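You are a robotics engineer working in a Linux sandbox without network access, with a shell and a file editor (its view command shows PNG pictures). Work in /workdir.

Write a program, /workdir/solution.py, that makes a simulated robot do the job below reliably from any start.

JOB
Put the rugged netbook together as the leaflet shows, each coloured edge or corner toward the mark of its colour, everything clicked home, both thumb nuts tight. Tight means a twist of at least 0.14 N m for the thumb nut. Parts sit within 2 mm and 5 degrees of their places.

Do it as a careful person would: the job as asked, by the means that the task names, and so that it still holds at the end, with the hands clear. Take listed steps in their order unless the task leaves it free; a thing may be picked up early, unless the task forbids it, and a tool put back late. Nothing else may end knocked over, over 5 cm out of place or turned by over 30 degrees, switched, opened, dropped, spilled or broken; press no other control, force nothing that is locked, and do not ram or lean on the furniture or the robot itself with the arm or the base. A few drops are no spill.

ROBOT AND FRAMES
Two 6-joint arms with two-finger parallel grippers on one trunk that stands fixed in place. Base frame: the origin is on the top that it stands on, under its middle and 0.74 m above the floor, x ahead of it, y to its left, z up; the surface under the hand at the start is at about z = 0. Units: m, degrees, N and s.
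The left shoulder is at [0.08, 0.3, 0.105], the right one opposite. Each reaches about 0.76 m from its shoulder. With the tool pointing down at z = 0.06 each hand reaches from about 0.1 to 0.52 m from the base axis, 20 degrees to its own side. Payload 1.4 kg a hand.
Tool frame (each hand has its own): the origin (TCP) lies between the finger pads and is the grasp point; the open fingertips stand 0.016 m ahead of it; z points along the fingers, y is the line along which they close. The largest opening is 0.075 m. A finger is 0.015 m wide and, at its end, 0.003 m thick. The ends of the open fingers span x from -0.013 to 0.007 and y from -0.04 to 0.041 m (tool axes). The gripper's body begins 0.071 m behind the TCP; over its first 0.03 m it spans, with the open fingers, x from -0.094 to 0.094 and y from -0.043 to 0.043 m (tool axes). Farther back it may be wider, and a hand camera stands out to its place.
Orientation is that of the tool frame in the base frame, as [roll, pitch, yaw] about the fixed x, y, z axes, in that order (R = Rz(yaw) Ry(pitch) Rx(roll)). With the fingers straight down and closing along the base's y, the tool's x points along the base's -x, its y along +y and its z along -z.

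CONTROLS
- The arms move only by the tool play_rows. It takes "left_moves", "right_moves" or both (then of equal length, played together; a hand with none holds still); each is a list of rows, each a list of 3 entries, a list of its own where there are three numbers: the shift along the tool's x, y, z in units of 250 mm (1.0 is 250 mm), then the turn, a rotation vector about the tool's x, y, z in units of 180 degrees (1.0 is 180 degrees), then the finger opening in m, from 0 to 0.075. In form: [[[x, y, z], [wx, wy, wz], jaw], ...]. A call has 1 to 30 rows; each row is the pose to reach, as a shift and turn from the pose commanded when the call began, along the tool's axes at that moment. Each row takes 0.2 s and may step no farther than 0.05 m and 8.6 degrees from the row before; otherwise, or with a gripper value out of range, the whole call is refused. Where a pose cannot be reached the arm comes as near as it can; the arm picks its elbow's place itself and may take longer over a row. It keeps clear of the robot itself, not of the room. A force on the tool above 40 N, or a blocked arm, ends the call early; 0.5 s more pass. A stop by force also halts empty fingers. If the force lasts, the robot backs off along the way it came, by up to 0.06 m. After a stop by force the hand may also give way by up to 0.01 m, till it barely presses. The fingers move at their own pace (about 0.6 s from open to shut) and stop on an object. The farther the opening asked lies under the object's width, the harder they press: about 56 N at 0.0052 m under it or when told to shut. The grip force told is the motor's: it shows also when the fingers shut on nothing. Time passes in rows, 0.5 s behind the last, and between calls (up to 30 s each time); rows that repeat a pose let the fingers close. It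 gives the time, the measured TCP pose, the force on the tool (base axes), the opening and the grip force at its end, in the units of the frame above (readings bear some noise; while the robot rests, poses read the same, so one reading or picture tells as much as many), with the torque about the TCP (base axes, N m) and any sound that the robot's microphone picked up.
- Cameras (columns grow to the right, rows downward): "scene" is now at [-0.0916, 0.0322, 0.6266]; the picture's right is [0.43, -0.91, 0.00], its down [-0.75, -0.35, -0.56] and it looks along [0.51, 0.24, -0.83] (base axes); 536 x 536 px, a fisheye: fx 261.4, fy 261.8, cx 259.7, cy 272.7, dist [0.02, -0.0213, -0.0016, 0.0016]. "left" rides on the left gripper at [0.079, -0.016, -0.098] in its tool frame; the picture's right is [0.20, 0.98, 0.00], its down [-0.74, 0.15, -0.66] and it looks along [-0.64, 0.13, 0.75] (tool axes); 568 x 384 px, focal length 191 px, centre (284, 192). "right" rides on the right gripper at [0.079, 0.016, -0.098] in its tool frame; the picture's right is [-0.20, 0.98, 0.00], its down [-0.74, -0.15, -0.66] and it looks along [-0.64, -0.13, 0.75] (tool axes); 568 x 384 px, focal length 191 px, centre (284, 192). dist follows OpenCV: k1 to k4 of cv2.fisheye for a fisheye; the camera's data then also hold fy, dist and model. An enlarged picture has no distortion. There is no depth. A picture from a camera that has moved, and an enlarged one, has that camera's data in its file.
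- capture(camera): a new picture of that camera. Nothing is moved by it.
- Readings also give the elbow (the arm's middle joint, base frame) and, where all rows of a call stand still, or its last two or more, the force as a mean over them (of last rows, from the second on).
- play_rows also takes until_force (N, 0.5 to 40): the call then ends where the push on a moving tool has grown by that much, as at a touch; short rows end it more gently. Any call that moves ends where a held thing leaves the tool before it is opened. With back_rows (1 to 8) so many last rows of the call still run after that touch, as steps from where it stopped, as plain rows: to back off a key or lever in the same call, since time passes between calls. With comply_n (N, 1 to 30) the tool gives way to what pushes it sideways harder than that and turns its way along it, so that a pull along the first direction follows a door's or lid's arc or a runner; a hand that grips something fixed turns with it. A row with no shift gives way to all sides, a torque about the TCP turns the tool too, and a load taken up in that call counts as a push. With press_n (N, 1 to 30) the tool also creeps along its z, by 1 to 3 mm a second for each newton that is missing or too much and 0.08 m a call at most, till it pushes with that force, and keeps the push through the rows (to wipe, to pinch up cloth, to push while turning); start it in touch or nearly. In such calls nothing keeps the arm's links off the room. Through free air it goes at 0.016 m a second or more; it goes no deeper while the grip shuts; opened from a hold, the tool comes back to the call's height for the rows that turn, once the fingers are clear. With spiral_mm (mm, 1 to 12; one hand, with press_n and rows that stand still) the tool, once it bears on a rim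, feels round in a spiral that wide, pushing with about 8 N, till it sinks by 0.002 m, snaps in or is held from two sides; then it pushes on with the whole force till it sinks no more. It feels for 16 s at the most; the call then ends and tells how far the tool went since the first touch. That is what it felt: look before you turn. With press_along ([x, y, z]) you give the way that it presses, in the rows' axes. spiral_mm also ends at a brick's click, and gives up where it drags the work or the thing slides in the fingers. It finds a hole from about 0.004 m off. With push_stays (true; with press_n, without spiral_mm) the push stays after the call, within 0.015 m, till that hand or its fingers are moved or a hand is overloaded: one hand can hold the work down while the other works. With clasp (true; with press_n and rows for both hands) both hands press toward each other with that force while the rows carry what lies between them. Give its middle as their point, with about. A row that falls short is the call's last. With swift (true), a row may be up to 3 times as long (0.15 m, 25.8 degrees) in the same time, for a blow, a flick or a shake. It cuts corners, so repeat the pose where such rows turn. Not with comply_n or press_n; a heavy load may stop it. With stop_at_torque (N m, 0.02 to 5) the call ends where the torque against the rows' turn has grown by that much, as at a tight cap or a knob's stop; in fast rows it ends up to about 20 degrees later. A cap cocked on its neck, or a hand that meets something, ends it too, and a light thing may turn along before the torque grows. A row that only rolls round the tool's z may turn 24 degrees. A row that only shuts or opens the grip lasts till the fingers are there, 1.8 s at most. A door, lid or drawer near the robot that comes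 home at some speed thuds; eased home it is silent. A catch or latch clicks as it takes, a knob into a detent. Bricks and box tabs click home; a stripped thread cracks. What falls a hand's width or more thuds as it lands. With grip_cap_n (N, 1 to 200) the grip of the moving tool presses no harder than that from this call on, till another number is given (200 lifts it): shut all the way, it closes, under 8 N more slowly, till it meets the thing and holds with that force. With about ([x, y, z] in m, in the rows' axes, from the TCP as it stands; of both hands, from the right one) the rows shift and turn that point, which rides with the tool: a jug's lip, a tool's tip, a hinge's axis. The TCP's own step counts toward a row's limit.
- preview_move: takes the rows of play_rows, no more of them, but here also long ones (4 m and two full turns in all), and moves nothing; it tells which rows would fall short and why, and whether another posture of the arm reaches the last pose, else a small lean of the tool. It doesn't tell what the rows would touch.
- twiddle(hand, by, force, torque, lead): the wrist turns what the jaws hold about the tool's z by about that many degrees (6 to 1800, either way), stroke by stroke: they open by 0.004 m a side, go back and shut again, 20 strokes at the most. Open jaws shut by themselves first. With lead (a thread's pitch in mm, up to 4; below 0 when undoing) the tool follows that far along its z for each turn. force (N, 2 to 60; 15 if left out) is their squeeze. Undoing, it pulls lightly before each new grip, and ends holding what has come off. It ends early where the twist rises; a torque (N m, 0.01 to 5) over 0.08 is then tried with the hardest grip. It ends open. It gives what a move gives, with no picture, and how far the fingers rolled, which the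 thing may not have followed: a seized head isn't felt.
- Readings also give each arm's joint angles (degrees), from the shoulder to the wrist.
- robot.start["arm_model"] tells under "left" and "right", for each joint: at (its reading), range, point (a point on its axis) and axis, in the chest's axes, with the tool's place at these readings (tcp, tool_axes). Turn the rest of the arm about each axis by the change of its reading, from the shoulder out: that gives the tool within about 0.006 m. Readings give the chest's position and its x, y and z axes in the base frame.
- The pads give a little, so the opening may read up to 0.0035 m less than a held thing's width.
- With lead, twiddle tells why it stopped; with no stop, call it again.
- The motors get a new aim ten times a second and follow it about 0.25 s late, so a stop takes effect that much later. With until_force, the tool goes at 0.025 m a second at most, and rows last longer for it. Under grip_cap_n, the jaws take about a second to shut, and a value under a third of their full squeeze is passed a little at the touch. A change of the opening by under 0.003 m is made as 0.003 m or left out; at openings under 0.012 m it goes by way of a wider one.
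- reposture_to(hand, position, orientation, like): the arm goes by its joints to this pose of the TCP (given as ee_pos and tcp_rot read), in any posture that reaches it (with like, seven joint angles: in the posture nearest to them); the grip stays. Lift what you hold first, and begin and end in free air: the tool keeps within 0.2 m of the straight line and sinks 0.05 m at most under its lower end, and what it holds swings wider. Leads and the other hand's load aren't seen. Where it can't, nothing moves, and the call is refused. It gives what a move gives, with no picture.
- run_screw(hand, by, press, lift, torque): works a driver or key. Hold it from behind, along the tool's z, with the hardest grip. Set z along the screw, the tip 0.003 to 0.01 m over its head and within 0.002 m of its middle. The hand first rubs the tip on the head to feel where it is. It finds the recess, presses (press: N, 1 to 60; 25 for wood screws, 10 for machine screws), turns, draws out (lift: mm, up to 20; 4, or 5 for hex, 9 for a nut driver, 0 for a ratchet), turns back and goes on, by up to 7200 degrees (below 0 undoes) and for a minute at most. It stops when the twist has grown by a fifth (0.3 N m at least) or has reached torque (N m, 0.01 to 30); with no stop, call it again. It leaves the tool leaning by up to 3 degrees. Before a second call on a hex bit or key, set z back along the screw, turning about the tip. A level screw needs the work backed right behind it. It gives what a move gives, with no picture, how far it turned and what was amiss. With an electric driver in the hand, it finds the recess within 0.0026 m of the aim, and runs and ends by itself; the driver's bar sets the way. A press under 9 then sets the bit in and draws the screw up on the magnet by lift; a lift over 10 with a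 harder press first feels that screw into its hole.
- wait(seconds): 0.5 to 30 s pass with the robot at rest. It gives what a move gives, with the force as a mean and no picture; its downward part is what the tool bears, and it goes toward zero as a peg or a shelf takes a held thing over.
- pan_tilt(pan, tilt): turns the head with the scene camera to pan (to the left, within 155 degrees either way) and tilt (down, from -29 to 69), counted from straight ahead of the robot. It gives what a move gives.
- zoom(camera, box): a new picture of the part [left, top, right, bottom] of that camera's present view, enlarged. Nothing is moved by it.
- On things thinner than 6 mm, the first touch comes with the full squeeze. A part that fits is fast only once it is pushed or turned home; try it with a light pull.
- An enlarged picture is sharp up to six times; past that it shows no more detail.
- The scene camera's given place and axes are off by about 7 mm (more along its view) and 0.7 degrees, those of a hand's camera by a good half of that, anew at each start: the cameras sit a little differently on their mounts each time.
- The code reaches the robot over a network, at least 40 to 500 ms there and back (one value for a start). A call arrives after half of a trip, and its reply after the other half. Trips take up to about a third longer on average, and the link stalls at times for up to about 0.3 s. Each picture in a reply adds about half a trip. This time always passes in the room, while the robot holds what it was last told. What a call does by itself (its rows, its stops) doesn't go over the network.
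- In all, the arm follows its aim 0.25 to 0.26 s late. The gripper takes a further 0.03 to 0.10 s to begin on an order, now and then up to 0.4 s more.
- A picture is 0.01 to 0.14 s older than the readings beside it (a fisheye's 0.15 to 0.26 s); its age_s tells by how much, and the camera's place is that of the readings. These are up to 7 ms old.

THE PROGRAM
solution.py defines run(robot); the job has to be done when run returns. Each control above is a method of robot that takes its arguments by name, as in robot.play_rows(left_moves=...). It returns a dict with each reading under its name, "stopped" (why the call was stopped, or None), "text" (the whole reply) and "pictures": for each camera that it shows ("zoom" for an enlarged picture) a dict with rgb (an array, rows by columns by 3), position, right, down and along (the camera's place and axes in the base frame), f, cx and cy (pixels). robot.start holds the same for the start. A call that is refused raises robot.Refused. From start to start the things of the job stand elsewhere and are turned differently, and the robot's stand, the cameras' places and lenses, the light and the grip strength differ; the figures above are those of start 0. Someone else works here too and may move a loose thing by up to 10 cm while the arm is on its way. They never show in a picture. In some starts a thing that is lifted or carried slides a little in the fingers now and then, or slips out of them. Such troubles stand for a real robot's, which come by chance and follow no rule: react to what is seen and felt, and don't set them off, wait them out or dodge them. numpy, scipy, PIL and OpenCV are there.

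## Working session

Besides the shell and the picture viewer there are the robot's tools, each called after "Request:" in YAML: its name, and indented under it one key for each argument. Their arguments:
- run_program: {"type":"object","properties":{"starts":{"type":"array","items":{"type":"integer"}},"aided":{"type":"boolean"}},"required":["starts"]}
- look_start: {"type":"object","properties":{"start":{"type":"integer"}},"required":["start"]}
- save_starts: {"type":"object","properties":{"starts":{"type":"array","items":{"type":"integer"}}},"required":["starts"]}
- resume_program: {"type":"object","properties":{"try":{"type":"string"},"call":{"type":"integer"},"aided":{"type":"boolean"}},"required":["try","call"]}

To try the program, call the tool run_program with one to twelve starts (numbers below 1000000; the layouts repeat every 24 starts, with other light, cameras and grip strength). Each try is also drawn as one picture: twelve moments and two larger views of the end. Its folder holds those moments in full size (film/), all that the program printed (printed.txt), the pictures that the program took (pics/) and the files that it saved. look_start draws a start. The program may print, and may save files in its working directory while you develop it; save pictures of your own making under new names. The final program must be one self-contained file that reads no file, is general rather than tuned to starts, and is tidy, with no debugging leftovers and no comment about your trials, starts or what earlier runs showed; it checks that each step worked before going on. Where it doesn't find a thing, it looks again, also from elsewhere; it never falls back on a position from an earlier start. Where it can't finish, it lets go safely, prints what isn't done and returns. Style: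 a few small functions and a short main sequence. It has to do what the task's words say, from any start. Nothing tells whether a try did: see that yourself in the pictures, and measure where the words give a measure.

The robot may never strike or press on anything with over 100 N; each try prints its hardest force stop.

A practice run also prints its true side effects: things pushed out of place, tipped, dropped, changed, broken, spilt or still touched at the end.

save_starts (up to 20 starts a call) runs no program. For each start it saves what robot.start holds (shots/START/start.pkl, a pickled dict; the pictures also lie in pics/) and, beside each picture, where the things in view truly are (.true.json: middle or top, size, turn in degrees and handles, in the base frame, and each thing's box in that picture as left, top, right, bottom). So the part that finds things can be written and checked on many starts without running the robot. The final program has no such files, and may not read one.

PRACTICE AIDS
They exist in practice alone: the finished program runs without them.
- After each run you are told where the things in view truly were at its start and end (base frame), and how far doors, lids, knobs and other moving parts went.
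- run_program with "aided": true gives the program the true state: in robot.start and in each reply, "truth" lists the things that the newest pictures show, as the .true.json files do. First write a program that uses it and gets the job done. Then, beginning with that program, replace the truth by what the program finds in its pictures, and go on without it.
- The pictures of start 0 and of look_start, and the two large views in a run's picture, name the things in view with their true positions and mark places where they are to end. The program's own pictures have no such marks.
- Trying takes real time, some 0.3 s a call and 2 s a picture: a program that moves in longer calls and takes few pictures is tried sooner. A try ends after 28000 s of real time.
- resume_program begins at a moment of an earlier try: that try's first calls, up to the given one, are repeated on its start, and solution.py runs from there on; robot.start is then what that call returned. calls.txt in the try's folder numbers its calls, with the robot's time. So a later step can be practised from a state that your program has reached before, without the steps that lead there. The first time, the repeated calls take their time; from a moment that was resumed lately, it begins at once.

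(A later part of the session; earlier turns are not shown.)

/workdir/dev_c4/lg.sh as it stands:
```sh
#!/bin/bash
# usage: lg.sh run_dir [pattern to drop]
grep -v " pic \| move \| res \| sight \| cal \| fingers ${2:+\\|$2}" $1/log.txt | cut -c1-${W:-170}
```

```bash
cd /workdir && cat dev/work.py
```

```text
from survey import *


# ---------------------------------------------------------------- looking closely

def spin(kind):
    """Whether a turn of such a part about its upright shows; as a factor for the doubt about that turn."""
    return 0.001 if KINDS[kind].turns > 2 else 1


def measure(view, part, guess, doubt, others):
    """Fits the part near the guess or else askew; returns its place and the share of its edges that were seen."""
    place, share, _ = best_fit(view, part.shape, guess, doubt, others, (3, 2, 1, 0.6), 6)
    if share < 0.85:
        tilt = min(12, 0.45 / np.abs(part.shape.corners).max())
        doubt = spread((6, 6, 4), (tilt, tilt, 1.5 * tilt * spin(part.kind)))
        askew = best_fit(view, part.shape, guess @ flat(z=0.003), doubt, others, (5, 3, 2, 1, 0.6), 40 if share < 0.7 else 15)
        log('askew', share, askew[1], between(guess, askew[0]) * U)
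        place, share, _ = askew if askew[1] > share + 0.1 else (place, share, _)
    return view.place @ place, share


def locate(job, arm, part, radius):
    """Finds a part on the bench within radius of where it is thought to lie; returns the share of its edges seen."""
    view = arm.look(apply(part.place, part.shape.corners), radius + 0.008)
    guess, turns, tilt = inv(view.place) @ part.place, KINDS[part.kind].turns, 5 if part.kind == 'heat sink' else 0.7
    if radius:
        yaws = [0] if turns > 2 else range(-12, 13, 4) if radius < 0.05 else range(0, 360 // turns, 6)
        alike, guess = search(view, part.shape, guess, radius, yaws, seen_from(view, job.screens(part.kind)))
        log('search', part.kind, radius, float(alike))
        if alike < 0.6:
            show('nofind', view, [(part.shape, guess)])
            return 0
    place, share = measure(view, part, guess, spread((6, 6, 5), (tilt, tilt, 4 * spin(part.kind))), view.blind)
    log('locate', part.kind, share, between(part.place, place) * U, place[:3, 3] * 1e3)
    log('TRUE', part.kind, place)
    show('locate', view, [(part.shape, inv(view.place) @ place)])
    if share > 0.45:
        part.place = place
    return share * (share > 0.45)


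def rummage(job, view, kind, target, radius):
    """Looks near the target for a part that may lie askew on other things; returns it with a rating."""
    shape, turns, found = SHAPES[kind], KINDS[kind].turns, []
    others = seen_from(view, [*job.furniture, *job.things()])
    for height in (0, 0.012, BOARD_HEIGHT + 0.004, BOARD_HEIGHT + 0.017):
        guess = inv(view.place) @ flat(*target[:2], height)
        first, guess = search(view, shape, guess, radius, range(0, 360 // turns if turns < 3 else 1, 6), others, True)
        place, share = measure(view, Part(kind, guess), guess, spread((6, 6, 6), (5, 5, 5 * spin(kind))), others)
        alike, _ = search(view, shape, inv(view.place) @ place, 2 * MM, [0], others)
        log('rummage', kind, height, float(first), float(alike), share, place[:3, 3] * 1e3, yaw_of(place), np.degrees(np.arccos(place[2, 2])))
        found.append(((alike + share / 2) * (alike > 0.4 and share > 0.5), Part(kind, place)))
    return max(found, key=lambda pair: pair[0])


def register(job, arm, view, doubt):
    """Corrects the arm's idea of where its hand is by what the view shows of the netbook."""
    guess = inv(view.place) @ job.netbook
    others = seen_from(view, [(part.shape, part.place) for part in job.loose if part is arm.held or job.in_netbook(part)])
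    place, share, _ = fit(view, job.built, guess, spread(doubt, doubt / 6), others, (doubt + 2, doubt / 2 + 1.5, 1.5, 1))
    log('register', share, between(guess, place) * U)
    if share < 0.5:
        show('noreg', view, [(job.built, place)])
        raise Mishap("the netbook isn't seen where it stood")
    arm.drift = job.netbook @ inv(view.place @ place) @ arm.drift
    view.place = arm.hand() @ arm.mount


def regauge(job, arm, view, reach):
    """Measures how the held part sits between the fingers, where it may have slid."""
    part, closing, guess = arm.held, np.abs(arm.grasp[:3, 1]) > 0.7, inv(arm.grasp @ arm.mount)
    others, share = seen_from(view, [(job.built, job.netbook)]), -1
    for shift, pivot, tries in ((max(reach / 2, 1.5), reach, 8), (5, 8, 30)):
        doubt = spread(np.where(closing, 0.3, shift), np.where(closing, pivot, shift / 8) * [1, 1, spin(part.kind)])
        if share < 0.6:
            found = best_fit(view, part.shape, guess, doubt, others, (min(pivot, 5), min(0.6 * pivot, 3), 1, 0.6, 0.6), tries, 0.7)
            log('regauge', found[1], between(guess, found[0]) * U)
            place, share = found[:2] if found[1] > share + 0.08 else (place, share)
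    show('held', view, [(part.shape, place), (job.built, inv(view.place) @ job.netbook)])
    if share < 0.35:
        raise Mishap(f"the {part.kind} isn't seen between the fingers")
    arm.grasp, part.place = inv(arm.mount @ place), view.place @ place
    log('TRUE', part.kind, part.place)


def sight_load(job, arm, doubt):
    """Looks at the netbook and at the part that the hand holds over it."""
    arm.held.place = arm.hand() @ inv(arm.grasp)
    view = arm.look(apply(arm.held.place, arm.held.shape.corners), 0.2 if doubt > 3 else 0.04)
    register(job, arm, view, doubt)
    regauge(job, arm, view, max(doubt, 2))


def inspect(job, arm, part, doubt=2):
    """Measures where a part lies in the netbook."""
    view = arm.look(apply(part.place, part.shape.corners), 0.2 if doubt > 3 else 0.04)
    register(job, arm, view, doubt)
    place, share = measure(view, part, inv(view.place) @ part.place, spread((3, 3, 2), (2, 2, 4 * spin(part.kind))),
                           seen_from(view, [(job.built, job.netbook)]))
    log('inspect', part.kind, share, between(part.place, place) * U)
    log('TRUE', part.kind, place)
    show('inspect', view, [(part.shape, inv(view.place) @ place), (job.built, inv(view.place) @ job.netbook)])
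    if share < 0.4:
        job.lose(part)
        raise Mishap(f"the {part.kind} isn't seen where it was put")
    part.place = place


def misfit(kind, goal, place):
    """How far the part's guides lie to the side of the goal and how far above it, and the part's tilt."""
    off, lever, turns = between(goal, place), KINDS[kind].lever * MM, KINDS[kind].turns
    twist = (off[5] + np.pi / turns) % (2 * np.pi / turns) - np.pi / turns
    tilt = np.linalg.norm((inv(goal) @ place)[:2, 2])
    log('misfit', off * U)
    return np.linalg.norm(off[:2]) + lever * abs(twist) / 2, off[2] + lever * tilt / 2, tilt


# ---------------------------------------------------------------- taking parts and putting them down

def settle(arm, goal, rise, tolerance, lever):
    """Corrects the posture until the shoulder alone would lower the hand to the goal; returns how far it was off."""
    errors = []
    for attempt in range(16):
        landing = arm.swung(arm.angles, goal[2, 3])
        miss = np.r_[goal[:3, 3] - arm.hand(landing)[:3, 3], turn_of(goal @ inv(arm.hand(landing)))]
        error = np.linalg.norm(miss[:2]) + abs(miss[5]) * lever * MM
        above, tilt = arm.hand()[2, 3] - goal[2, 3], np.degrees(np.linalg.norm(miss[3:5]))
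        errors.append(error + max(above - 2 * rise, 0))
        log('align', attempt, miss * U, 'above', above * 1e3)
        if error > 5 * MM or tilt > 1.5 + attempt / 10 or not 0.4 * rise < above < rise + 5 * MM:
            arm.adjust(arm.straight(arm.angles, arm.swung(arm.reach(goal), goal[2, 3] + rise), 0.008))
        elif error > tolerance * (1 + attempt / 8):
            steps = np.linalg.solve(arm.chain.jacobian(landing)[np.ix_([2, 0, 1, 5], [1, 3, 4, 5])], miss[[2, 0, 1, 5]])
            arm.adjust([arm.angles + np.r_[0, 0, 0, steps[1:]]])
        else:
            return errors[0]
    raise Mishap(f"the {arm.side} hand doesn't settle")


def descend(arm, height):
    """Lowers the hand to about this height, the last bit in small steps, unless something is in the way."""
    arm.lower(height + 2 * MM)
    for _ in range(6):
        if arm.hand()[2, 3] > height + 0.5 * MM:
            remaining = arm.swung(arm.angles, height) - arm.angles
            arm.send([arm.command + np.clip(0.7 * remaining, 0.0015, 0.005) * [0, 1, 0, 0, 0, 0]])


def take(job, arm, part, hold):
    """From above the part, brings the fingers round it and shuts them."""
    goal, top = part.place @ hold.grasp, part.shape.corners[:, 2].max() - hold.grasp[2, 3]
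    arm.jaw = min(widest(goal, hold.width, job.things(part)), WIDE)
    arm.adjust(arm.line(flat(z=top + 0.007) @ goal))
    settle(arm, goal, 6 * MM, 1.2 * MM, hold.width / MM / 2)
    descend(arm, goal[2, 3])
    arm.grip(0.0)
    slip = between(hold.grasp, inv(part.place) @ arm.hand())
    log('gripped', slip * U, arm.width * 1e3, hold.width * 1e3, arm.reply[arm.side + '_grip_force'])
    if not -5 * MM < arm.width - hold.width < 1.5 * MM or slip[2] > min(0.7 * top, 4 * MM):
        raise Mishap(f"the fingers didn't close on the {part.kind} as they should")
    arm.held, arm.grasp = part, nudge(hold.grasp, slip * [1, 0, 1, 0, 1, 0])


def lift(job, arm):
    """Raises the held part, with a pull that stays light if the part is stuck in the netbook."""
    part, before = arm.held, arm.hand()
    arm.rise(0.02, rests=3)
    if job.in_netbook(part) and arm.hand()[2, 3] < before[2, 3] + 0.005:
        arm.follow(arm.line(before))
        release(job, arm)
        part.seated = arm.clicked = True
        raise Mishap(f'the {part.kind} is fast already')


def pick(job, part, hold):
    """Goes to the part and takes it; returns False if it lies otherwise now, so that a new plan is needed."""
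    arm, planned = job.use(hold.arm), hold.hand @ inv(hold.grasp)
    arm.jaw, arm.drift, part.place = min(hold.width + 0.024, WIDE), np.eye(4), planned
    arm.travel(arm.reach(flat(z=0.035) @ hold.hand))
    if job.in_netbook(part):
        inspect(job, arm, part, 5)
    elif not (share := locate(job, arm, part, 0.025)) or np.linalg.norm(between(planned, part.place)[:3]) > 0.018:
        arm.rise(0.05, rests=3)
        if not locate(job, arm, part, 0.12) and not share:
            job.lose(part)
        return False
    elif share < 0.8 or np.linalg.norm(between(planned, part.place)[:3]) > 0.008:
        arm.adjust(arm.line(flat(z=0.025) @ part.place @ hold.grasp))
        locate(job, arm, part, 0)
    if np.linalg.norm(between(planned, part.place) * [1, 1, 1, 0.2, 0.2, 0.07]) > 0.018:
        return False
    part.home = part.home if job.in_netbook(part) else part.place
    take(job, arm, part, hold)
    lift(job, arm)
    return True


def release(job, arm):
    """Opens the fingers as far as there is room, and rises."""
    part, arm.held = arm.held, None
    part.place = arm.hand() @ inv(arm.grasp)
    arm.grip(widest(arm.hand(), arm.width + 1.2 * MM, job.things(part)))
    arm.rise(part.shape.corners[:, 2].max() - arm.grasp[2, 3] + 0.012, rests=3)


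def lay_down(job, arm, place):
    """Puts the held part down on the bench."""
    part, goal = arm.held, place @ arm.grasp
    arm.travel(arm.reach(flat(z=0.012) @ goal))
    arm.adjust(arm.line(flat(z=0.008) @ goal))
    descend(arm, goal[2, 3] - 0.004)
    log('laid', between(goal, arm.hand()) * U)
    release(job, arm)
    part.place = flat(*part.place[:2, 3], place[2, 3], yaw_of(part.place))


# ---------------------------------------------------------------- setting parts into the netbook

FIRM = (10, 15, 20, 25, 30, 35)

# The battery goes into its tight bay one end first, slides to the wall there and lets the other end down. These are its
# shifts (mm) and tilts (degrees) from where it would lie level with the rim.
TIPPING = [pose(np.array(shift) * MM, turn([0, np.radians(tilt), 0])) for *shift, tilt in [
    (-5, 2.5, 7, 4), (-5, 2.5, -2, 4), (6, 2.5, -2, 4), (6, 2.5, -7, 0), (3, -3, -8, 0)]]


def wiggle(arm):
    """Shakes the wrist a little, to help a part that rests on the edge of its guides to slide in."""
    ways = np.array([[1, 0, 1], [0, 1, -1], [-1, 0, 1], [0, -1, -1], [0.5, 0, 0.5], [0, 0.5, 0], [0, 0, 0]])
    arm.send([arm.command + np.r_[0, 0, 0, way * (arm.play[3:] + 0.02)] for way in ways for _ in range(2)], rests=1)


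def enter(arm, level, depth):
    """Lowers the held part into its guides, which begin so far above the hand's level at their bottom."""
    def above():
        return arm.hand()[2, 3] - level

    descend(arm, level + max(depth - 4 * MM, -0.5 * MM))
    log('touch', above() * 1e3, 'depth', depth * 1e3)
    if above() > max(depth - 2 * MM, 2.5 * MM):
        wiggle(arm)
        log('wiggled', above() * 1e3)
    if 2 * MM < above() < depth - 1.5 * MM:
        arm.rise(-above() - 2 * MM, rests=3)
        log('sunk', above() * 1e3)
    if above() > 1.5 * MM:
        arm.press(6)
        log('eased', above() * 1e3)


def stop_for(job, arm, goal):
    """The pose above the goal in which the held part stops, on its catch or as the fingers can't go lower."""
    for height in np.arange(KINDS[arm.held.kind].proud, 20, 0.5) * MM:
        if finger_gap(flat(z=height) @ goal @ arm.grasp, arm.width + 1.2 * MM, job.things(arm.held)) > 0:
            break
    return flat(z=height) @ goal


def insert(job, seat, hold):
    """Carries the held part to its seat and sets it in, trying again till it is seen to lie within its guides."""
    arm, goal, lever = hold.arm, hold.hand @ inv(hold.grasp), KINDS[seat.kind].lever
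    entry = flat(z=job.netbook[2, 3] + seat.entry - goal[2, 3]) @ goal
    first, *later = [entry @ step for step in TIPPING] if seat.kind == 'battery' else [entry]
    arm.travel(arm.reach(flat(z=0.02) @ first @ arm.grasp))
    for attempt in range(6):
        for look in range(4):
            sight_load(job, arm, 1.5 if look else 5)
            if settle(arm, first @ arm.grasp, 0.006, (1.5 if later else 0.6) * MM, lever) < 2.5 * MM and look:
                break
        stop = stop_for(job, arm, goal)
        depth = entry[2, 3] - stop[2, 3]
        if depth < -2.5 * MM:
            raise Mishap(f'the {seat.kind} is held too low')
        for place in later:
            arm.follow(arm.line(place @ arm.grasp))
            log('tipped', between(entry, arm.hand() @ inv(arm.grasp)) * U, arm.reply.get(arm.side + '_mean force'))
        enter(arm, (stop @ arm.grasp)[2, 3], depth)
        if job.clicked():
            return
        sight_load(job, arm, 1.5)
        aside, above, tilt = misfit(seat.kind, stop, arm.held.place)
        log('SEATED', attempt, aside * 1e3, above * 1e3, depth * 1e3)
        if (aside < 2.5 * MM and above < depth - 2 * MM and tilt * lever < 4
                or depth < 5 * MM and aside < (1.2 + attempt / 4) * MM and above < max(depth, 0) + 1.5 * MM):
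            return
        arm.rise(max(depth - above, 0) + 0.012, rests=3)
    raise Mishap(f"the {seat.kind} doesn't go into its seat")


def set_in(job, seat, hold):
    """Sets the held part into its seat, presses it home if it can't stand there loose, and lets go."""
    arm, part = hold.arm, hold.arm.held
    for each in job.arms:
        each.clicked = False
    insert(job, seat, hold)
    if KINDS[seat.kind].push == 'held' and not job.clicked():
        arm.press(*FIRM)
    release(job, arm)
    part.place, part.seated = flat(z=KINDS[seat.kind].proud * MM) @ hold.hand @ inv(hold.grasp), True


def hover(job, arm, part, hand):
    """Brings this arm's open hand to a pose over the part in the netbook, and measures where the part lies."""
    far = arm is not job.at_work or arm.hand()[2, 3] > 0.15 or np.abs(arm.reach(hand) - arm.angles).max() > 0.3
    if far:
        job.use(arm).jaw, arm.drift = 0.04, np.eye(4)
        arm.travel(arm.reach(hand))
    inspect(job, arm, part, 5 if far else 2)


def push(arm, hand, rise, forces):
    """Presses with the shut fingertips where they would be in this pose, coming from that far above it."""
    arm.grip(0.0)
    settle(arm, hand, rise, 1.5 * MM, 0)
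    arm.lower(hand[2, 3] - 2 * MM)
    before = arm.hand()[2, 3] - hand[2, 3]
    arm.press(*forces)
    log('PUSHED', before * 1e3, between(hand, arm.hand()) * U, arm.clicked)
    arm.rise(0.012)
    arm.jaw = 0.04
    arm.rise(0.012, rests=3)


def secure(job, seat, part):
    """Pushes on the middle of the part till it has clicked or, if it has no catch, is seen to lie flat in its seat."""
    kind, goal = KINDS[seat.kind], job.netbook @ seat.place
    top = goal @ flat(z=1 - part.shape.cast(UP, -UP[None])[0][0])
    hold = min(holds(job.arms, 'fingertips', top, job.things(part), 0, 3 * MM, near=job.at_work).values(),
               key=lambda hold: hold.strain)
    log('push', hold.arm.side, hold.strain, hold.arm.strength(hold.arm.solve(hold.hand)))
    for pushes in range(4):
        if job.clicked():
            return
        hover(job, hold.arm, part, flat(z=kind.proud * MM + 0.022) @ hold.hand)
        aside, above, tilt = misfit(seat.kind, goal, part.place)
        square = aside < 2.2 * MM and above < (kind.proud + 2.2) * MM and tilt < np.radians(3)
        log('CHECK', seat.kind, aside * 1e3, above * 1e3, np.degrees(tilt), square)
        if square and pushes and not kind.push:
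            return
        if aside > 3.5 * MM or tilt * kind.lever > 4 or pushes > 1 + square:
            break
        push(hold.arm, hold.hand, max(above, 0) + 0.006, FIRM if kind.push and (square or pushes) else FIRM[:1])
    part.seated = False
    raise Mishap(f"the {seat.kind} doesn't lie in its seat")


# ---------------------------------------------------------------- the thumb nuts

PITCH = 0.8 * MM
TIGHT = 0.3  # N m as read, of which the joints' friction makes up about 0.07


def stroke_for(job, place):
    """The arm that can turn a nut at this place the farthest, and the hand's poses for that clockwise stroke."""
    hands, runs = np.array([place @ flat(z=3.5 * MM, yaw=-yaw) for yaw in range(0, 720, 7)]), []
    for arm in job.arms:
        angles = arm.solve(hands)
        clear = np.minimum(arm.chain.room(angles), arm.chain.room(arm.solve(flat(z=0.015) @ hands))) > 4
        clear[clear] = [ball_gap(arm.balls(posture), job.furniture) > 5 * MM for posture in angles[clear]]
        runs += [(arm, hands[first:last]) for first, last in np.flatnonzero(np.diff(np.r_[0, clear, 0])).reshape(-1, 2)]
    return max(runs, key=lambda run: len(run[1]))


def turn_nut(arm, hands, height, squeeze):
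    """Gives a nut at this height above its seat one stroke; returns whether the wrist felt it tight.

    The fingers slide on a tight nut, so their squeeze limits the twist.
    """
    postures = arm.solve(flat(z=height) @ hands)
    now = np.abs(postures[:, 5] - arm.angles[5]).argmin()
    arm.follow([*arm.solve(flat(z=height + 3 * MM) @ hands[now::-1]), postures[0]], ease=True)
    arm.grip(0.0, grip_cap_n=squeeze, rests=5)
    if not 0.016 < arm.width < 0.022:
        raise Mishap("the fingers didn't close on the nut")
    for piece in np.array_split(postures[1:], len(hands) // 6 if height < 1.3 * MM else 1):
        arm.follow(piece, rests=2)
        twist = arm.reply[arm.side + '_torque'][2]
        log('TW', twist, arm.width * 1e3, arm.reply[arm.side + '_grip_force'], (arm.hand() - hands[0])[2, 3] * 1e3)
        if twist > TIGHT:
            break
    arm.grip(0.04, grip_cap_n=200)
    return twist > TIGHT


def tighten(job, seat, part):
    """Turns the nut down until it is felt to be tight and seen to be down."""
    goal, tight, squeeze = job.netbook @ seat.place, False, 40
    arm, hands = stroke_for(job, goal)
    log('STROKE', arm.side, 7 * (len(hands) - 1))
    hover(job, arm, part, flat(z=0.022) @ hands[0])
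    for _ in range(7):
        aside, height, _ = misfit('nut', goal, part.place)
        log('NUT', tight, aside * 1e3, height * 1e3)
        if tight and height < 1.3 * MM:
            return
        if aside > 2.5 * MM:
            part.seated = False
            raise Mishap("the nut isn't on its stud")
        arm.jaw = 0.04
        sunk = np.arange(0, 2.8 * MM, PITCH * 7 * (len(hands) - 1) / 360)
        tight = any(turn_nut(arm, hands, max(height - depth, 0), squeeze) for depth in sunk)
        squeeze += 6 * (height < 1.3 * MM)
        arm.rise(0.02, rests=3)
        inspect(job, arm, part)
    raise Mishap("the nut doesn't get tight")
```

```bash
cd /workdir && cat dev/main.py dev/devlog.py dev/exp9.py dev/lg.sh dev/off.py; ls runs | tail -30
```

```text
from work import *


# ---------------------------------------------------------------- planning the next move

def free_spots(job, part):
    """Places on the blue mat with room for the part, the most comfortable first."""
    things, found = [*job.screens(), (PINK_MAT, job.mat)], []
    outline, turns = part.shape.edges[::12, :3] * [1, 1, 0] + 2 * MM * UP, KINDS[part.kind].turns
    for x, y, yaw in product(np.arange(0.12, 0.5, 0.03), np.arange(-0.45, 0.6, 0.03), range(0, 360 // turns, 45)):
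        spot, reaches = flat(x, y, 0, yaw), np.hypot(x - 0.06, y - np.array([0.3, -0.3]))
        if ball_gap(np.c_[apply(spot, outline), np.zeros(len(outline))], things) > 0.025:
            found.append((np.abs(reaches - 0.3).min() + 0.5 * np.abs(reaches - 0.3).max(), spot))
    return [spot for _, spot in sorted(found, key=lambda pair: pair[0])]


def relay(job, part, starts, ends):
    """The easiest move to a spot on the bench from which the part can go on, with the strain of both moves."""
    options = []
    for spot in free_spots(job, part)[:48]:
        middles = holds(job.arms, part.kind, spot, job.things(part), 8 * MM, among={*starts, *ends})
        first, second = easiest(starts, middles), easiest(middles, ends)
        if first and second:
            options.append((max(first[0], second[0]) + 4, *first[1:]))
        if len(options) > 7:
            break
    return min(options, key=lambda option: option[0], default=None)


def manner(hold):
    return hold.arm.side, *hold.grasp[:2, 1].round(), *(hold.grasp[:2, 3] / 0.012).round()


def choose(job, seat):
    """The part to take for the seat and its holds at the start and the end, which may be a spot on the bench."""
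    parts, options = [part for part in job.loose if part.kind == seat.kind], []
    parts = [part for part in parts if job.in_netbook(part)] or parts
    for part in parts:
        spare, lift = (3 * MM, 2.3 * MM) if job.in_netbook(part) else (8 * MM, 0)
        starts = holds(job.arms, seat.kind, part.place, job.things(part), spare, lift)
        ends = holds(job.arms, seat.kind, job.netbook @ seat.place, job.things(part), 3 * MM,
                     lift=(KINDS[seat.kind].proud + 2.3) * MM)
        starts = {key: hold._replace(strain=hold.strain + job.tried.count(manner(hold))) for key, hold in starts.items()}
        move = easiest(starts, ends)
        log('direct', seat.kind, len(starts), len(ends), move and move[0])
        if not move or move[0] > 12:
            move = min(filter(None, [move, relay(job, part, starts, ends)]), key=lambda option: option[0], default=None)
        options += [(*move, part)] if move else []
    if not options:
        raise Mishap(f"no way is found to bring the {seat.kind} to its seat")
    return min(options, key=lambda option: option[0])[1:]


def bring(job, seat):
    """Moves a part one step toward the seat: into it, or to a spot on the bench."""
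    start, end, part = choose(job, seat)
    log('=====', seat.kind, start.arm.side, start.width * 1e3, 'strain', start.strain, end.strain, 'lean', np.degrees(np.arccos(min(1, end.hand[2, 2]))))
    job.tried.append(manner(start))
    if pick(job, part, start):
        part.place = end.hand @ inv(end.grasp)
        if job.in_netbook(part):
            set_in(job, seat, end)
        else:
            lay_down(job, end.arm, part.place)


def look_near(job, kind, target, radius):
    """Looks down on a spot with the nearer hand's camera, and takes note of a part that lies there."""
    for arm in sorted(job.arms, key=lambda arm: np.linalg.norm(arm.base[:3, 3] - target)):
        arm.jaw, arm.drift = WIDE, np.eye(4)
        if job.lacking(kind) > 0 and (angles := outlook(arm, target)) is not None:
            job.use(arm).travel(angles)
            with suppress(Mishap):
                register(job, arm, arm.look(), 6)
            view = arm.look([target], radius + np.abs(SHAPES[kind].corners).max())
            rating, part = rummage(job, view, kind, target, radius)
            log('RUMMAGED', kind, rating, part.place[:3, 3] * 1e3, yaw_of(part.place), np.degrees(np.arccos(part.place[2, 2])))
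            log('TRUE', kind, part.place)
            show('rummage', view, [(part.shape, inv(view.place) @ part.place)])
            if rating > 0.9:
                job.loose.append(part)


def look_for(job, kind):
    """Looks for a lacking part: where it was last seen, over the bench and in the netbook."""
    if job.last_seen is not None:
        look_near(job, kind, job.last_seen, 0.07)
    if job.lacking(kind) > 0:
        job.use(None)
        find_parts(job, [head_look(job, *tile) for tile in TILES])
    for x in (-0.08, 0.08) if job.last_seen is not None else ():
        look_near(job, kind, apply(job.netbook, [x, 0.02, 0]), 0.1)
    sweep(job)
    if not any(part.kind == kind for part in job.loose):
        raise Mishap(f'no {kind} is seen')


def fill(job, seat):
    """Puts a part into the seat and makes it fast."""
    for _ in range(8):
        for part in [part for part in job.loose if part.seated]:
            (tighten if seat.kind == 'nut' else secure)(job, seat, part)
            return job.finish(seat, part)
        if job.lacking(seat.kind) > 0:
            look_for(job, seat.kind)
        bring(job, seat)
    raise Mishap(f"the {seat.kind} gets no nearer to its seat")


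def let_go(job):
    """Puts back what a hand still holds, frees the fingers and parks the arms."""
    for arm in job.arms:
        if part := arm.held:
            part.place = arm.hand() @ inv(arm.grasp)
            arm.rise(0.02, rests=5)
        if part and arm.width > 4 * MM:
            lay_down(job, arm, part.home)
        elif part:
            arm.held = None
            job.lose(part)
        elif arm.hand()[2, 3] < CRUISE:
            arm.grip(arm.width + 0.008, grip_cap_n=200)
            arm.rise(0.03)
    job.use(None)


def recover(job):
    """Clears the hands after a mishap, and looks whether the netbook has been moved."""
    let_go(job)
    before = job.netbook
    with suppress(Mishap):
        find_netbook(job, 0.12)
    log('netbook', between(before, job.netbook) * U)
    if np.abs(between(before, job.netbook) * [1, 1, 1, 0, 0, 0.15]).max() < 5 * MM:
        job.netbook = before


def persist(job, tries, step, *arguments):
    """Runs a step, clearing up and beginning anew each time that it goes wrong; returns whether it worked."""
    for attempt in range(tries):
        try:
            if attempt:
                recover(job)
            step(job, *arguments)
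            return True
        except Exception as trouble:
            print(trouble)
            log('MISHAP', trouble if isinstance(trouble, Mishap) else __import__('traceback').format_exc())
    return False


def prepare(job):
    """Calibrates the cameras and the arms, and finds the netbook, the furniture and the parts."""
    for arm in job.arms:
        find_fingers(arm)
    job.use(None)
    job.netbook = flat(0.29, 0.12, BOARD_HEIGHT, -90)
    find_netbook(job, 0.16)
    view, seen = head_sighting(job, 0.03, range(-4, 5, 2))
    views = [head_look(job, *tile) for tile in TILES]
    find_furniture(job, views)
    calibrate(job)
    job.head = inv(view.told) @ job.netbook @ inv(seen)
    log('head', between(np.eye(4), job.head) * U)
    for tile in views:
        tile.place = tile.told @ job.head
    find_furniture(job, views)
    find_parts(job, views)
    log('views', views)
    sweep(job)


def run(robot):
    job = Job(robot)
    if persist(job, 3, prepare):
        while job.todo and persist(job, 8, fill, job.todo[0]):
            pass
    persist(job, 3, let_go)
    print('Not fitted: ' + ', '.join(seat.kind for seat in job.todo) if job.todo else 'The netbook is put together.')
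import numpy as np, os, cv2, time
T0=time.time()
np.set_printoptions(precision=2,suppress=True,linewidth=250)
S=dict(f=None,t=0.,n=0,on=False)
def log(tag,*a):
    if not S['on']: return
    if S['f'] is None: S['f']=open('log.txt','w')
    if tag=='views':
        import pickle; pickle.dump([(v.rgb.astype(np.uint8),v.f,v.centre,v.told,v.place) for v in a[0]],open('views.pkl','wb')); return
    if tag=='truth':
        S['truth']=a[0].get('truth'); return
    if tag=='TRUE':
        T=S.get('truth')
        if not T: return
        import truth as tr
        from vis import between
        T=T['things'] if isinstance(T,dict) else T
        if not S.get('shown'): S['shown']=1; print('TRUTH',T,file=S['f'],flush=True)
        kind,place=a; c=[t for t in T if tr.NAMES.get(t['name'])==kind]
        if c:
            t=min(c,key=lambda t:np.linalg.norm(np.array(t['centre'])-place[:3,3]))
            print('%.0f'%S['t'],'TRUE',kind,(np.array(t['centre'])*1e3).round(1),t['yaw'],'tilt',t['tilt'],t['foot_top_z'],'mine',(place[:3,3]*1e3).round(1),file=S['f'],flush=True)
        return
    if tag=='reply':
        r=a[0]; S['t']=r.get('t',S['t'])
        open('texts.txt','a').write(r.get('text','')+'\n\n')
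        odd={k:v for k,v in r.items() if not k.startswith(('left_','right_','chest','head')) and k not in('t','text','pictures','truth','arm_model','stops so far') and 'joints allow' not in k and v}
        if odd: print('%.1f'%S['t'],'REPLY',odd,file=S['f'],flush=True)
        return
    print('%.0f/%.0f'%(S['t'],time.time()-T0),tag,*[('%.2f'%x if isinstance(x,(float,np.floating)) else x) for x in a],file=S['f'],flush=True)
def show(tag,view,scene):
    if not S['on']: return
    from tools import draw
    S['n']+=1; os.makedirs('ov',exist_ok=True)
    cv2.imwrite('ov/%03d_%s.jpg'%(S['n'],tag.replace(' ','_')),draw(view,scene,s=1,others=getattr(view,'blind',()),rot=hasattr(view,'blind') and bool(view.blind)),[cv2.IMWRITE_JPEG_QUALITY,88])
    log('pic',S['n'],tag)
U=[1e3,1e3,1e3,57.3,57.3,57.3]
import sys; sys.path.insert(0,'/workdir/dev')
import main,work
from main import *
import devlog,os
def run(robot):
    devlog.S['on']=True
    st=int(os.getcwd().split('start')[-1]); job=Job(robot)
    main.sweep=lambda job:None
    if not persist(job,1,prepare): return
    log('PREPARED',[(k,job.lacking(k)) for k in SHAPES if job.lacking(k)])
    main.sweep=sweep
    keep=work.push
    def push2(arm,hand,rise,forces): keep(arm,hand,rise,FIRM if job.todo[0].kind=='fan' else forces)
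    work.push=push2
    for k in {18:[0,10,15],1:[12,13,15],6:[15,10,16],8:[0,1,2,3]}[st]:
        log('DONE',SEATS[k].kind,persist(job,3,fill,SEATS[k]))
        if any(s is SEATS[k] for s in job.todo): persist(job,1,let_go); job.loose=[p for p in job.loose if not p.seated]
    persist(job,1,let_go); log('END')
#!/bin/bash
# usage: lg.sh run_dir [pattern to drop]
grep -v " pic \| move \| res \| sight \| cal \| fingers \| cand \| found \| route \| furniture ${2:+\\|$2}" $1/log.txt | cut -c1-${W:-170}
from main import *
from tools import draw
import json,glob,re,pickle,os,sys
from PIL import Image
np.set_printoptions(precision=2,suppress=True,linewidth=200)
def pic(path):
    d=json.load(open(path[:-4]+'.json')); d['rgb']=np.array(Image.open(path).convert('RGB')); return d
_c={}
def rawpath(run,ov):
    if run not in _c: _c[run]={f:cv2.resize(cv2.imread(f)[::-1,::-1],(71,48),interpolation=cv2.INTER_AREA).mean(2).ravel() for f in glob.glob(f'/workdir/runs/{run}/pics/*.png')}
    o=cv2.resize(cv2.imread(glob.glob(f'/workdir/runs/{run}/ov/{ov:03d}_*.jpg')[0]),(71,48),interpolation=cv2.INTER_AREA).astype(float).mean(2).ravel()
    return max(_c[run],key=lambda f:np.corrcoef(_c[run][f]**.6,o)[0,1])
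def netbook(run):
    w=[float(x) for x in re.findall(r'-?\d+\.?\d*',[l for l in open(f'/workdir/runs/{run}/log.txt') if ' N [' in l][0].split(' N ')[1])]
    return flat(w[0]*MM,w[1]*MM,w[2]*MM,w[3])
def view_net(run,ov):
    v=View(pic(rawpath(run,ov))); v.blind=[]; N=netbook(run)
    best=max((fit(v,NETBOOK,inv(v.told)@N,spread(15,4),[],(10,8,6,4,2,1,1),inv(v.told)@N@flat(x,y,z)) for x,y,z in product((-.012,0,.012),(-.012,0,.012),(-.006,.006))),key=lambda f:f[1])
    return v,fit(v,NETBOOK,best[0],spread(15,4),[],(1,1,.6,.6))[0],best[1]
import truth,devlog,time
def offjob(run):
    st=int(run.split('start')[-1]); job=Job(truth.Fake(st%24)); job.netbook=netbook(run); V=[]
    for rgb,f,c,told,place in pickle.load(open(f'/workdir/runs/{run}/views.pkl','rb')):
        v=View.__new__(View); v.rgb,v.f,v.centre,v.told,v.place,v.blind=rgb.astype(np.float32),f,c,told,place,[]; v.size=np.array(rgb.shape[1::-1]); V.append(v)
    find_furniture(job,V); job.loose=[]
    for l in open(f'/workdir/runs/{run}/log.txt'):
        if ' PREPARED' in l or ' direct ' in l: break
        m=re.search(r' found ([a-z ]+) [\d.]+ \[(.*)\] (.*)',l)
        if m: job.loose.append(Part(m[1],flat(*np.array(m[2].split(),float)*MM,float(m[3]))))
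    return job,V
015_start5
016_start1
016_start2
016_start3
016_start4
017_start0
017_start1
017_start18
017_start8
018_start0
018_start13
018_start6
018_start9
019_start18
020_start0
020_start1
020_start18
020_start8
021_start0
021_start1
021_start18
021_start8
022_start0
022_start1
022_start18
022_start8
023_start1
023_start18
023_start6
023_start8
```

```bash
cd /workdir && ls start0/pics shots/0 shots/0/pics; W=150 dev/lg.sh runs/023_start6 " align \| search \| direct \| TW \| sweep \|^TRUTH\| misfit \| register " | tail -70
```

```text
shots/0:
pics
start.pkl

shots/0/pics:
000_left.json
000_left.png
000_left.true.json
000_right.json
000_right.png
000_right.true.json
000_scene.json
000_scene.png
000_scene.true.json

start0/pics:
000_left.json
000_left.png
000_right.json
000_right.png
000_scene.json
000_scene.png
350/457 pressed 25.00 [-3.06, -1.75, 26.29] False [354.04 -81.84  33.25]
351/459 pressed 30.00 [-2.8, -1.31, 29.6] False [352.93 -83.17  28.91]
353/461 pressed 33.37 [-3.43, -1.6, 33.98] False [352.17 -83.05  28.16]
354/463 PUSHED 0.61 [ 0.13 -0.65  0.55  0.25  0.23  0.1 ] False
358/468 inspect inlet 0.99 [-0.08  0.06  0.18 -0.   -0.22 -0.32]
358 TRUE inlet [354. -92.  29.] -91.0 tilt 0 [0.023, 0.035] mine [352.6 -80.3  24. ]
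358/468 CHECK inlet 0.30 0.57 1.25 True
358/468 DONE inlet True
358/471 ===== foot left 18.00 strain 1.53 1.87 lean 0.00
376/486 locate foot 0.97 [-2.81 -4.16 -0.53  0.07 -0.02 -0.  ] [268.57 208.91  -0.53]
376 TRUE foot [283. 200.   7.] -110.0 tilt 0 [0.0, 0.013] mine [268.6 208.9  -0.5]
386/493 gripped [-0.38 -0.42  0.52 -0.05 -0.25  0.08] 14.00 18.00 51.40
393/506 regauge 0.94 [ 0.95  0.02  0.87 -0.01 -2.    0.  ]
393 TRUE foot [534. 306.   7.] -117.0 tilt 0 [0.0, 0.013] mine [212.1 139.6  62. ]
397/512 regauge 0.53 [-0.22 -0.01 -0.17  0.    0.09  0.  ]
397/512 regauge 0.74 [ 0.64 -0.04 -2.77  0.03  2.24 -0.  ]
397 TRUE foot [534. 306.   7.] -117.0 tilt 0 [0.0, 0.013] mine [212.4 141.2  45.3]
411/532 touch 1.06 depth 3.10
411/534 regauge 0.81 [-0.2   0.14  0.62 -0.01 -0.56 -0.  ]
411 TRUE foot [534. 306.   7.] -117.0 tilt 0 [0.0, 0.013] mine [210.7 144.2  41.5]
411/534 SEATED 0 1.69 2.67 3.10
414/539 regauge 0.90 [ 0.5   0.01 -0.02 -0.01 -1.6  -0.  ]
414 TRUE foot [534. 306.   7.] -117.0 tilt 0 [0.0, 0.013] mine [209.2 145.7  52.3]
418/546 regauge 0.70 [-0.6   0.16  0.52 -0.01  0.54  0.  ]
418 TRUE foot [534. 306.   7.] -117.0 tilt 0 [0.0, 0.013] mine [211.5 142.9  50. ]
431/566 touch 1.92 depth 3.10
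433/568 pressed 6.00 [-1.18, 0.77, 6.6] False [209.15 143.84  45.64]
434/571 eased 2.79
434/572 regauge 0.91 [ 0.01  0.05 -0.07 -0.    0.13  0.  ]
434 TRUE foot [534. 306.   7.] -117.0 tilt 0 [0.0, 0.013] mine [210.6 143.6  42. ]
434/572 SEATED 1 1.08 3.18 3.10
438/576 push left 1.50 52.14
438/579 askew 0.05 0.07 [ 0.07 -1.28  3.    0.69 -0.31  0.  ]
438/579 inspect foot 0.05 [ 1.06  0.5   0.27 -0.06  0.13 -0.  ]
438 TRUE foot [534. 306.   7.] -117.0 tilt 0 [0.0, 0.013] mine [212.  142.2  39.1]
438/579 MISHAP the foot isn't seen where it was put
449/594 netbook [ 0.18  0.2   0.    0.    0.   -0.  ]
467/611 askew 0.50 0.56 [ 0.2   1.61  2.23  4.02  4.28 -0.01]
467/612 rummage foot 0 0.60 0.88 0.50 [144.27 205.88   3.04] -0.00 0.38
467/615 askew 0.54 0.51 [-0.32  0.18  2.62 -3.19  1.93 -0.01]
467/615 rummage foot 0.01 0.60 0.85 0.54 [152.64 211.64  12.49] -0.01 0.72
467/619 askew 0.45 0.50 [-2.39  4.42  3.29 -0.81 -0.57  0.  ]
467/619 rummage foot 0.03 0.44 0.76 0.45 [164.23 215.04  28.97] 0.01 0.71
467/623 askew 0.32 0.47 [ 3.21  6.09  0.73 -1.35  8.68 -0.02]
467/623 rummage foot 0.04 0.19 0.70 0.47 [172.84 218.66  41.23] -0.13 8.79
467/623 RUMMAGED foot 1.11 [152.64 211.64  12.49] -0.01 0.72
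467 TRUE foot [159. 206.   9.] -131.0 tilt 90 [-0.002, 0.019] mine [152.6 211.6  12.5]
467/626 ===== foot left 18.00 strain 1.64 1.87 lean 0.00
491/642 locate foot 1.00 [ 3.86  6.25 -2.4   0.03  0.08  0.  ] [500.35 266.23  -2.4 ]
491 TRUE foot [514. 253.   7.] 123.0 tilt 0 [0.0, 0.013] mine [500.3 266.2  -2.4]
502/651 gripped [ 0.7  -0.59 -1.4  -0.29 -0.1  -0.02] 14.40 18.00 51.00
512/666 regauge 0.71 [-0.83 -0.02  0.74  0.01  1.94  0.  ]
512 TRUE foot [534. 306.   7.] -117.0 tilt 0 [0.0, 0.013] mine [211.7 140.8  62.5]
522/681 regauge 0.62 [ 0.33  0.01 -0.21  0.   -0.41 -0.  ]
522 TRUE foot [534. 306.   7.] -117.0 tilt 0 [0.0, 0.013] mine [212.6 142.1  46.6]
532/696 touch -0.22 depth 3.10
532/698 regauge 0.89 [ 0.04 -0.03 -0.39  0.01 -0.67  0.  ]
532 TRUE foot [534. 306.   7.] -117.0 tilt 0 [0.0, 0.013] mine [211.5 142.   38.8]
532/698 SEATED 0 0.82 -0.02 3.10
536/702 push left 1.49 52.40
536/703 inspect foot 0.95 [-0.36 -0.11  0.45 -0.09  0.16 -0.  ]
536 TRUE foot [534. 306.   7.] -117.0 tilt 0 [0.0, 0.013] mine [211.3 142.4  39.2]
536/703 CHECK foot 0.37 0.95 0.19 True
544/710 pressed 10.00 [-1.44, 1.82, 9.94] False [210.56 142.61  50.52]
545/712 pressed 15.00 [-0.46, 0.57, 15.28] False [210.36 142.85  50.06]
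546.8 REPLY {'heard': 'snap'}
547/714 pressed 20.00 [-0.5, -0.61, 19.6] True [210.23 142.54  48.88]
548/717 PUSHED 0.30 [ 0.11 -0.56 -0.13  0.08  0.35  0.09] True
552/720 DONE foot True
560/727 END
```

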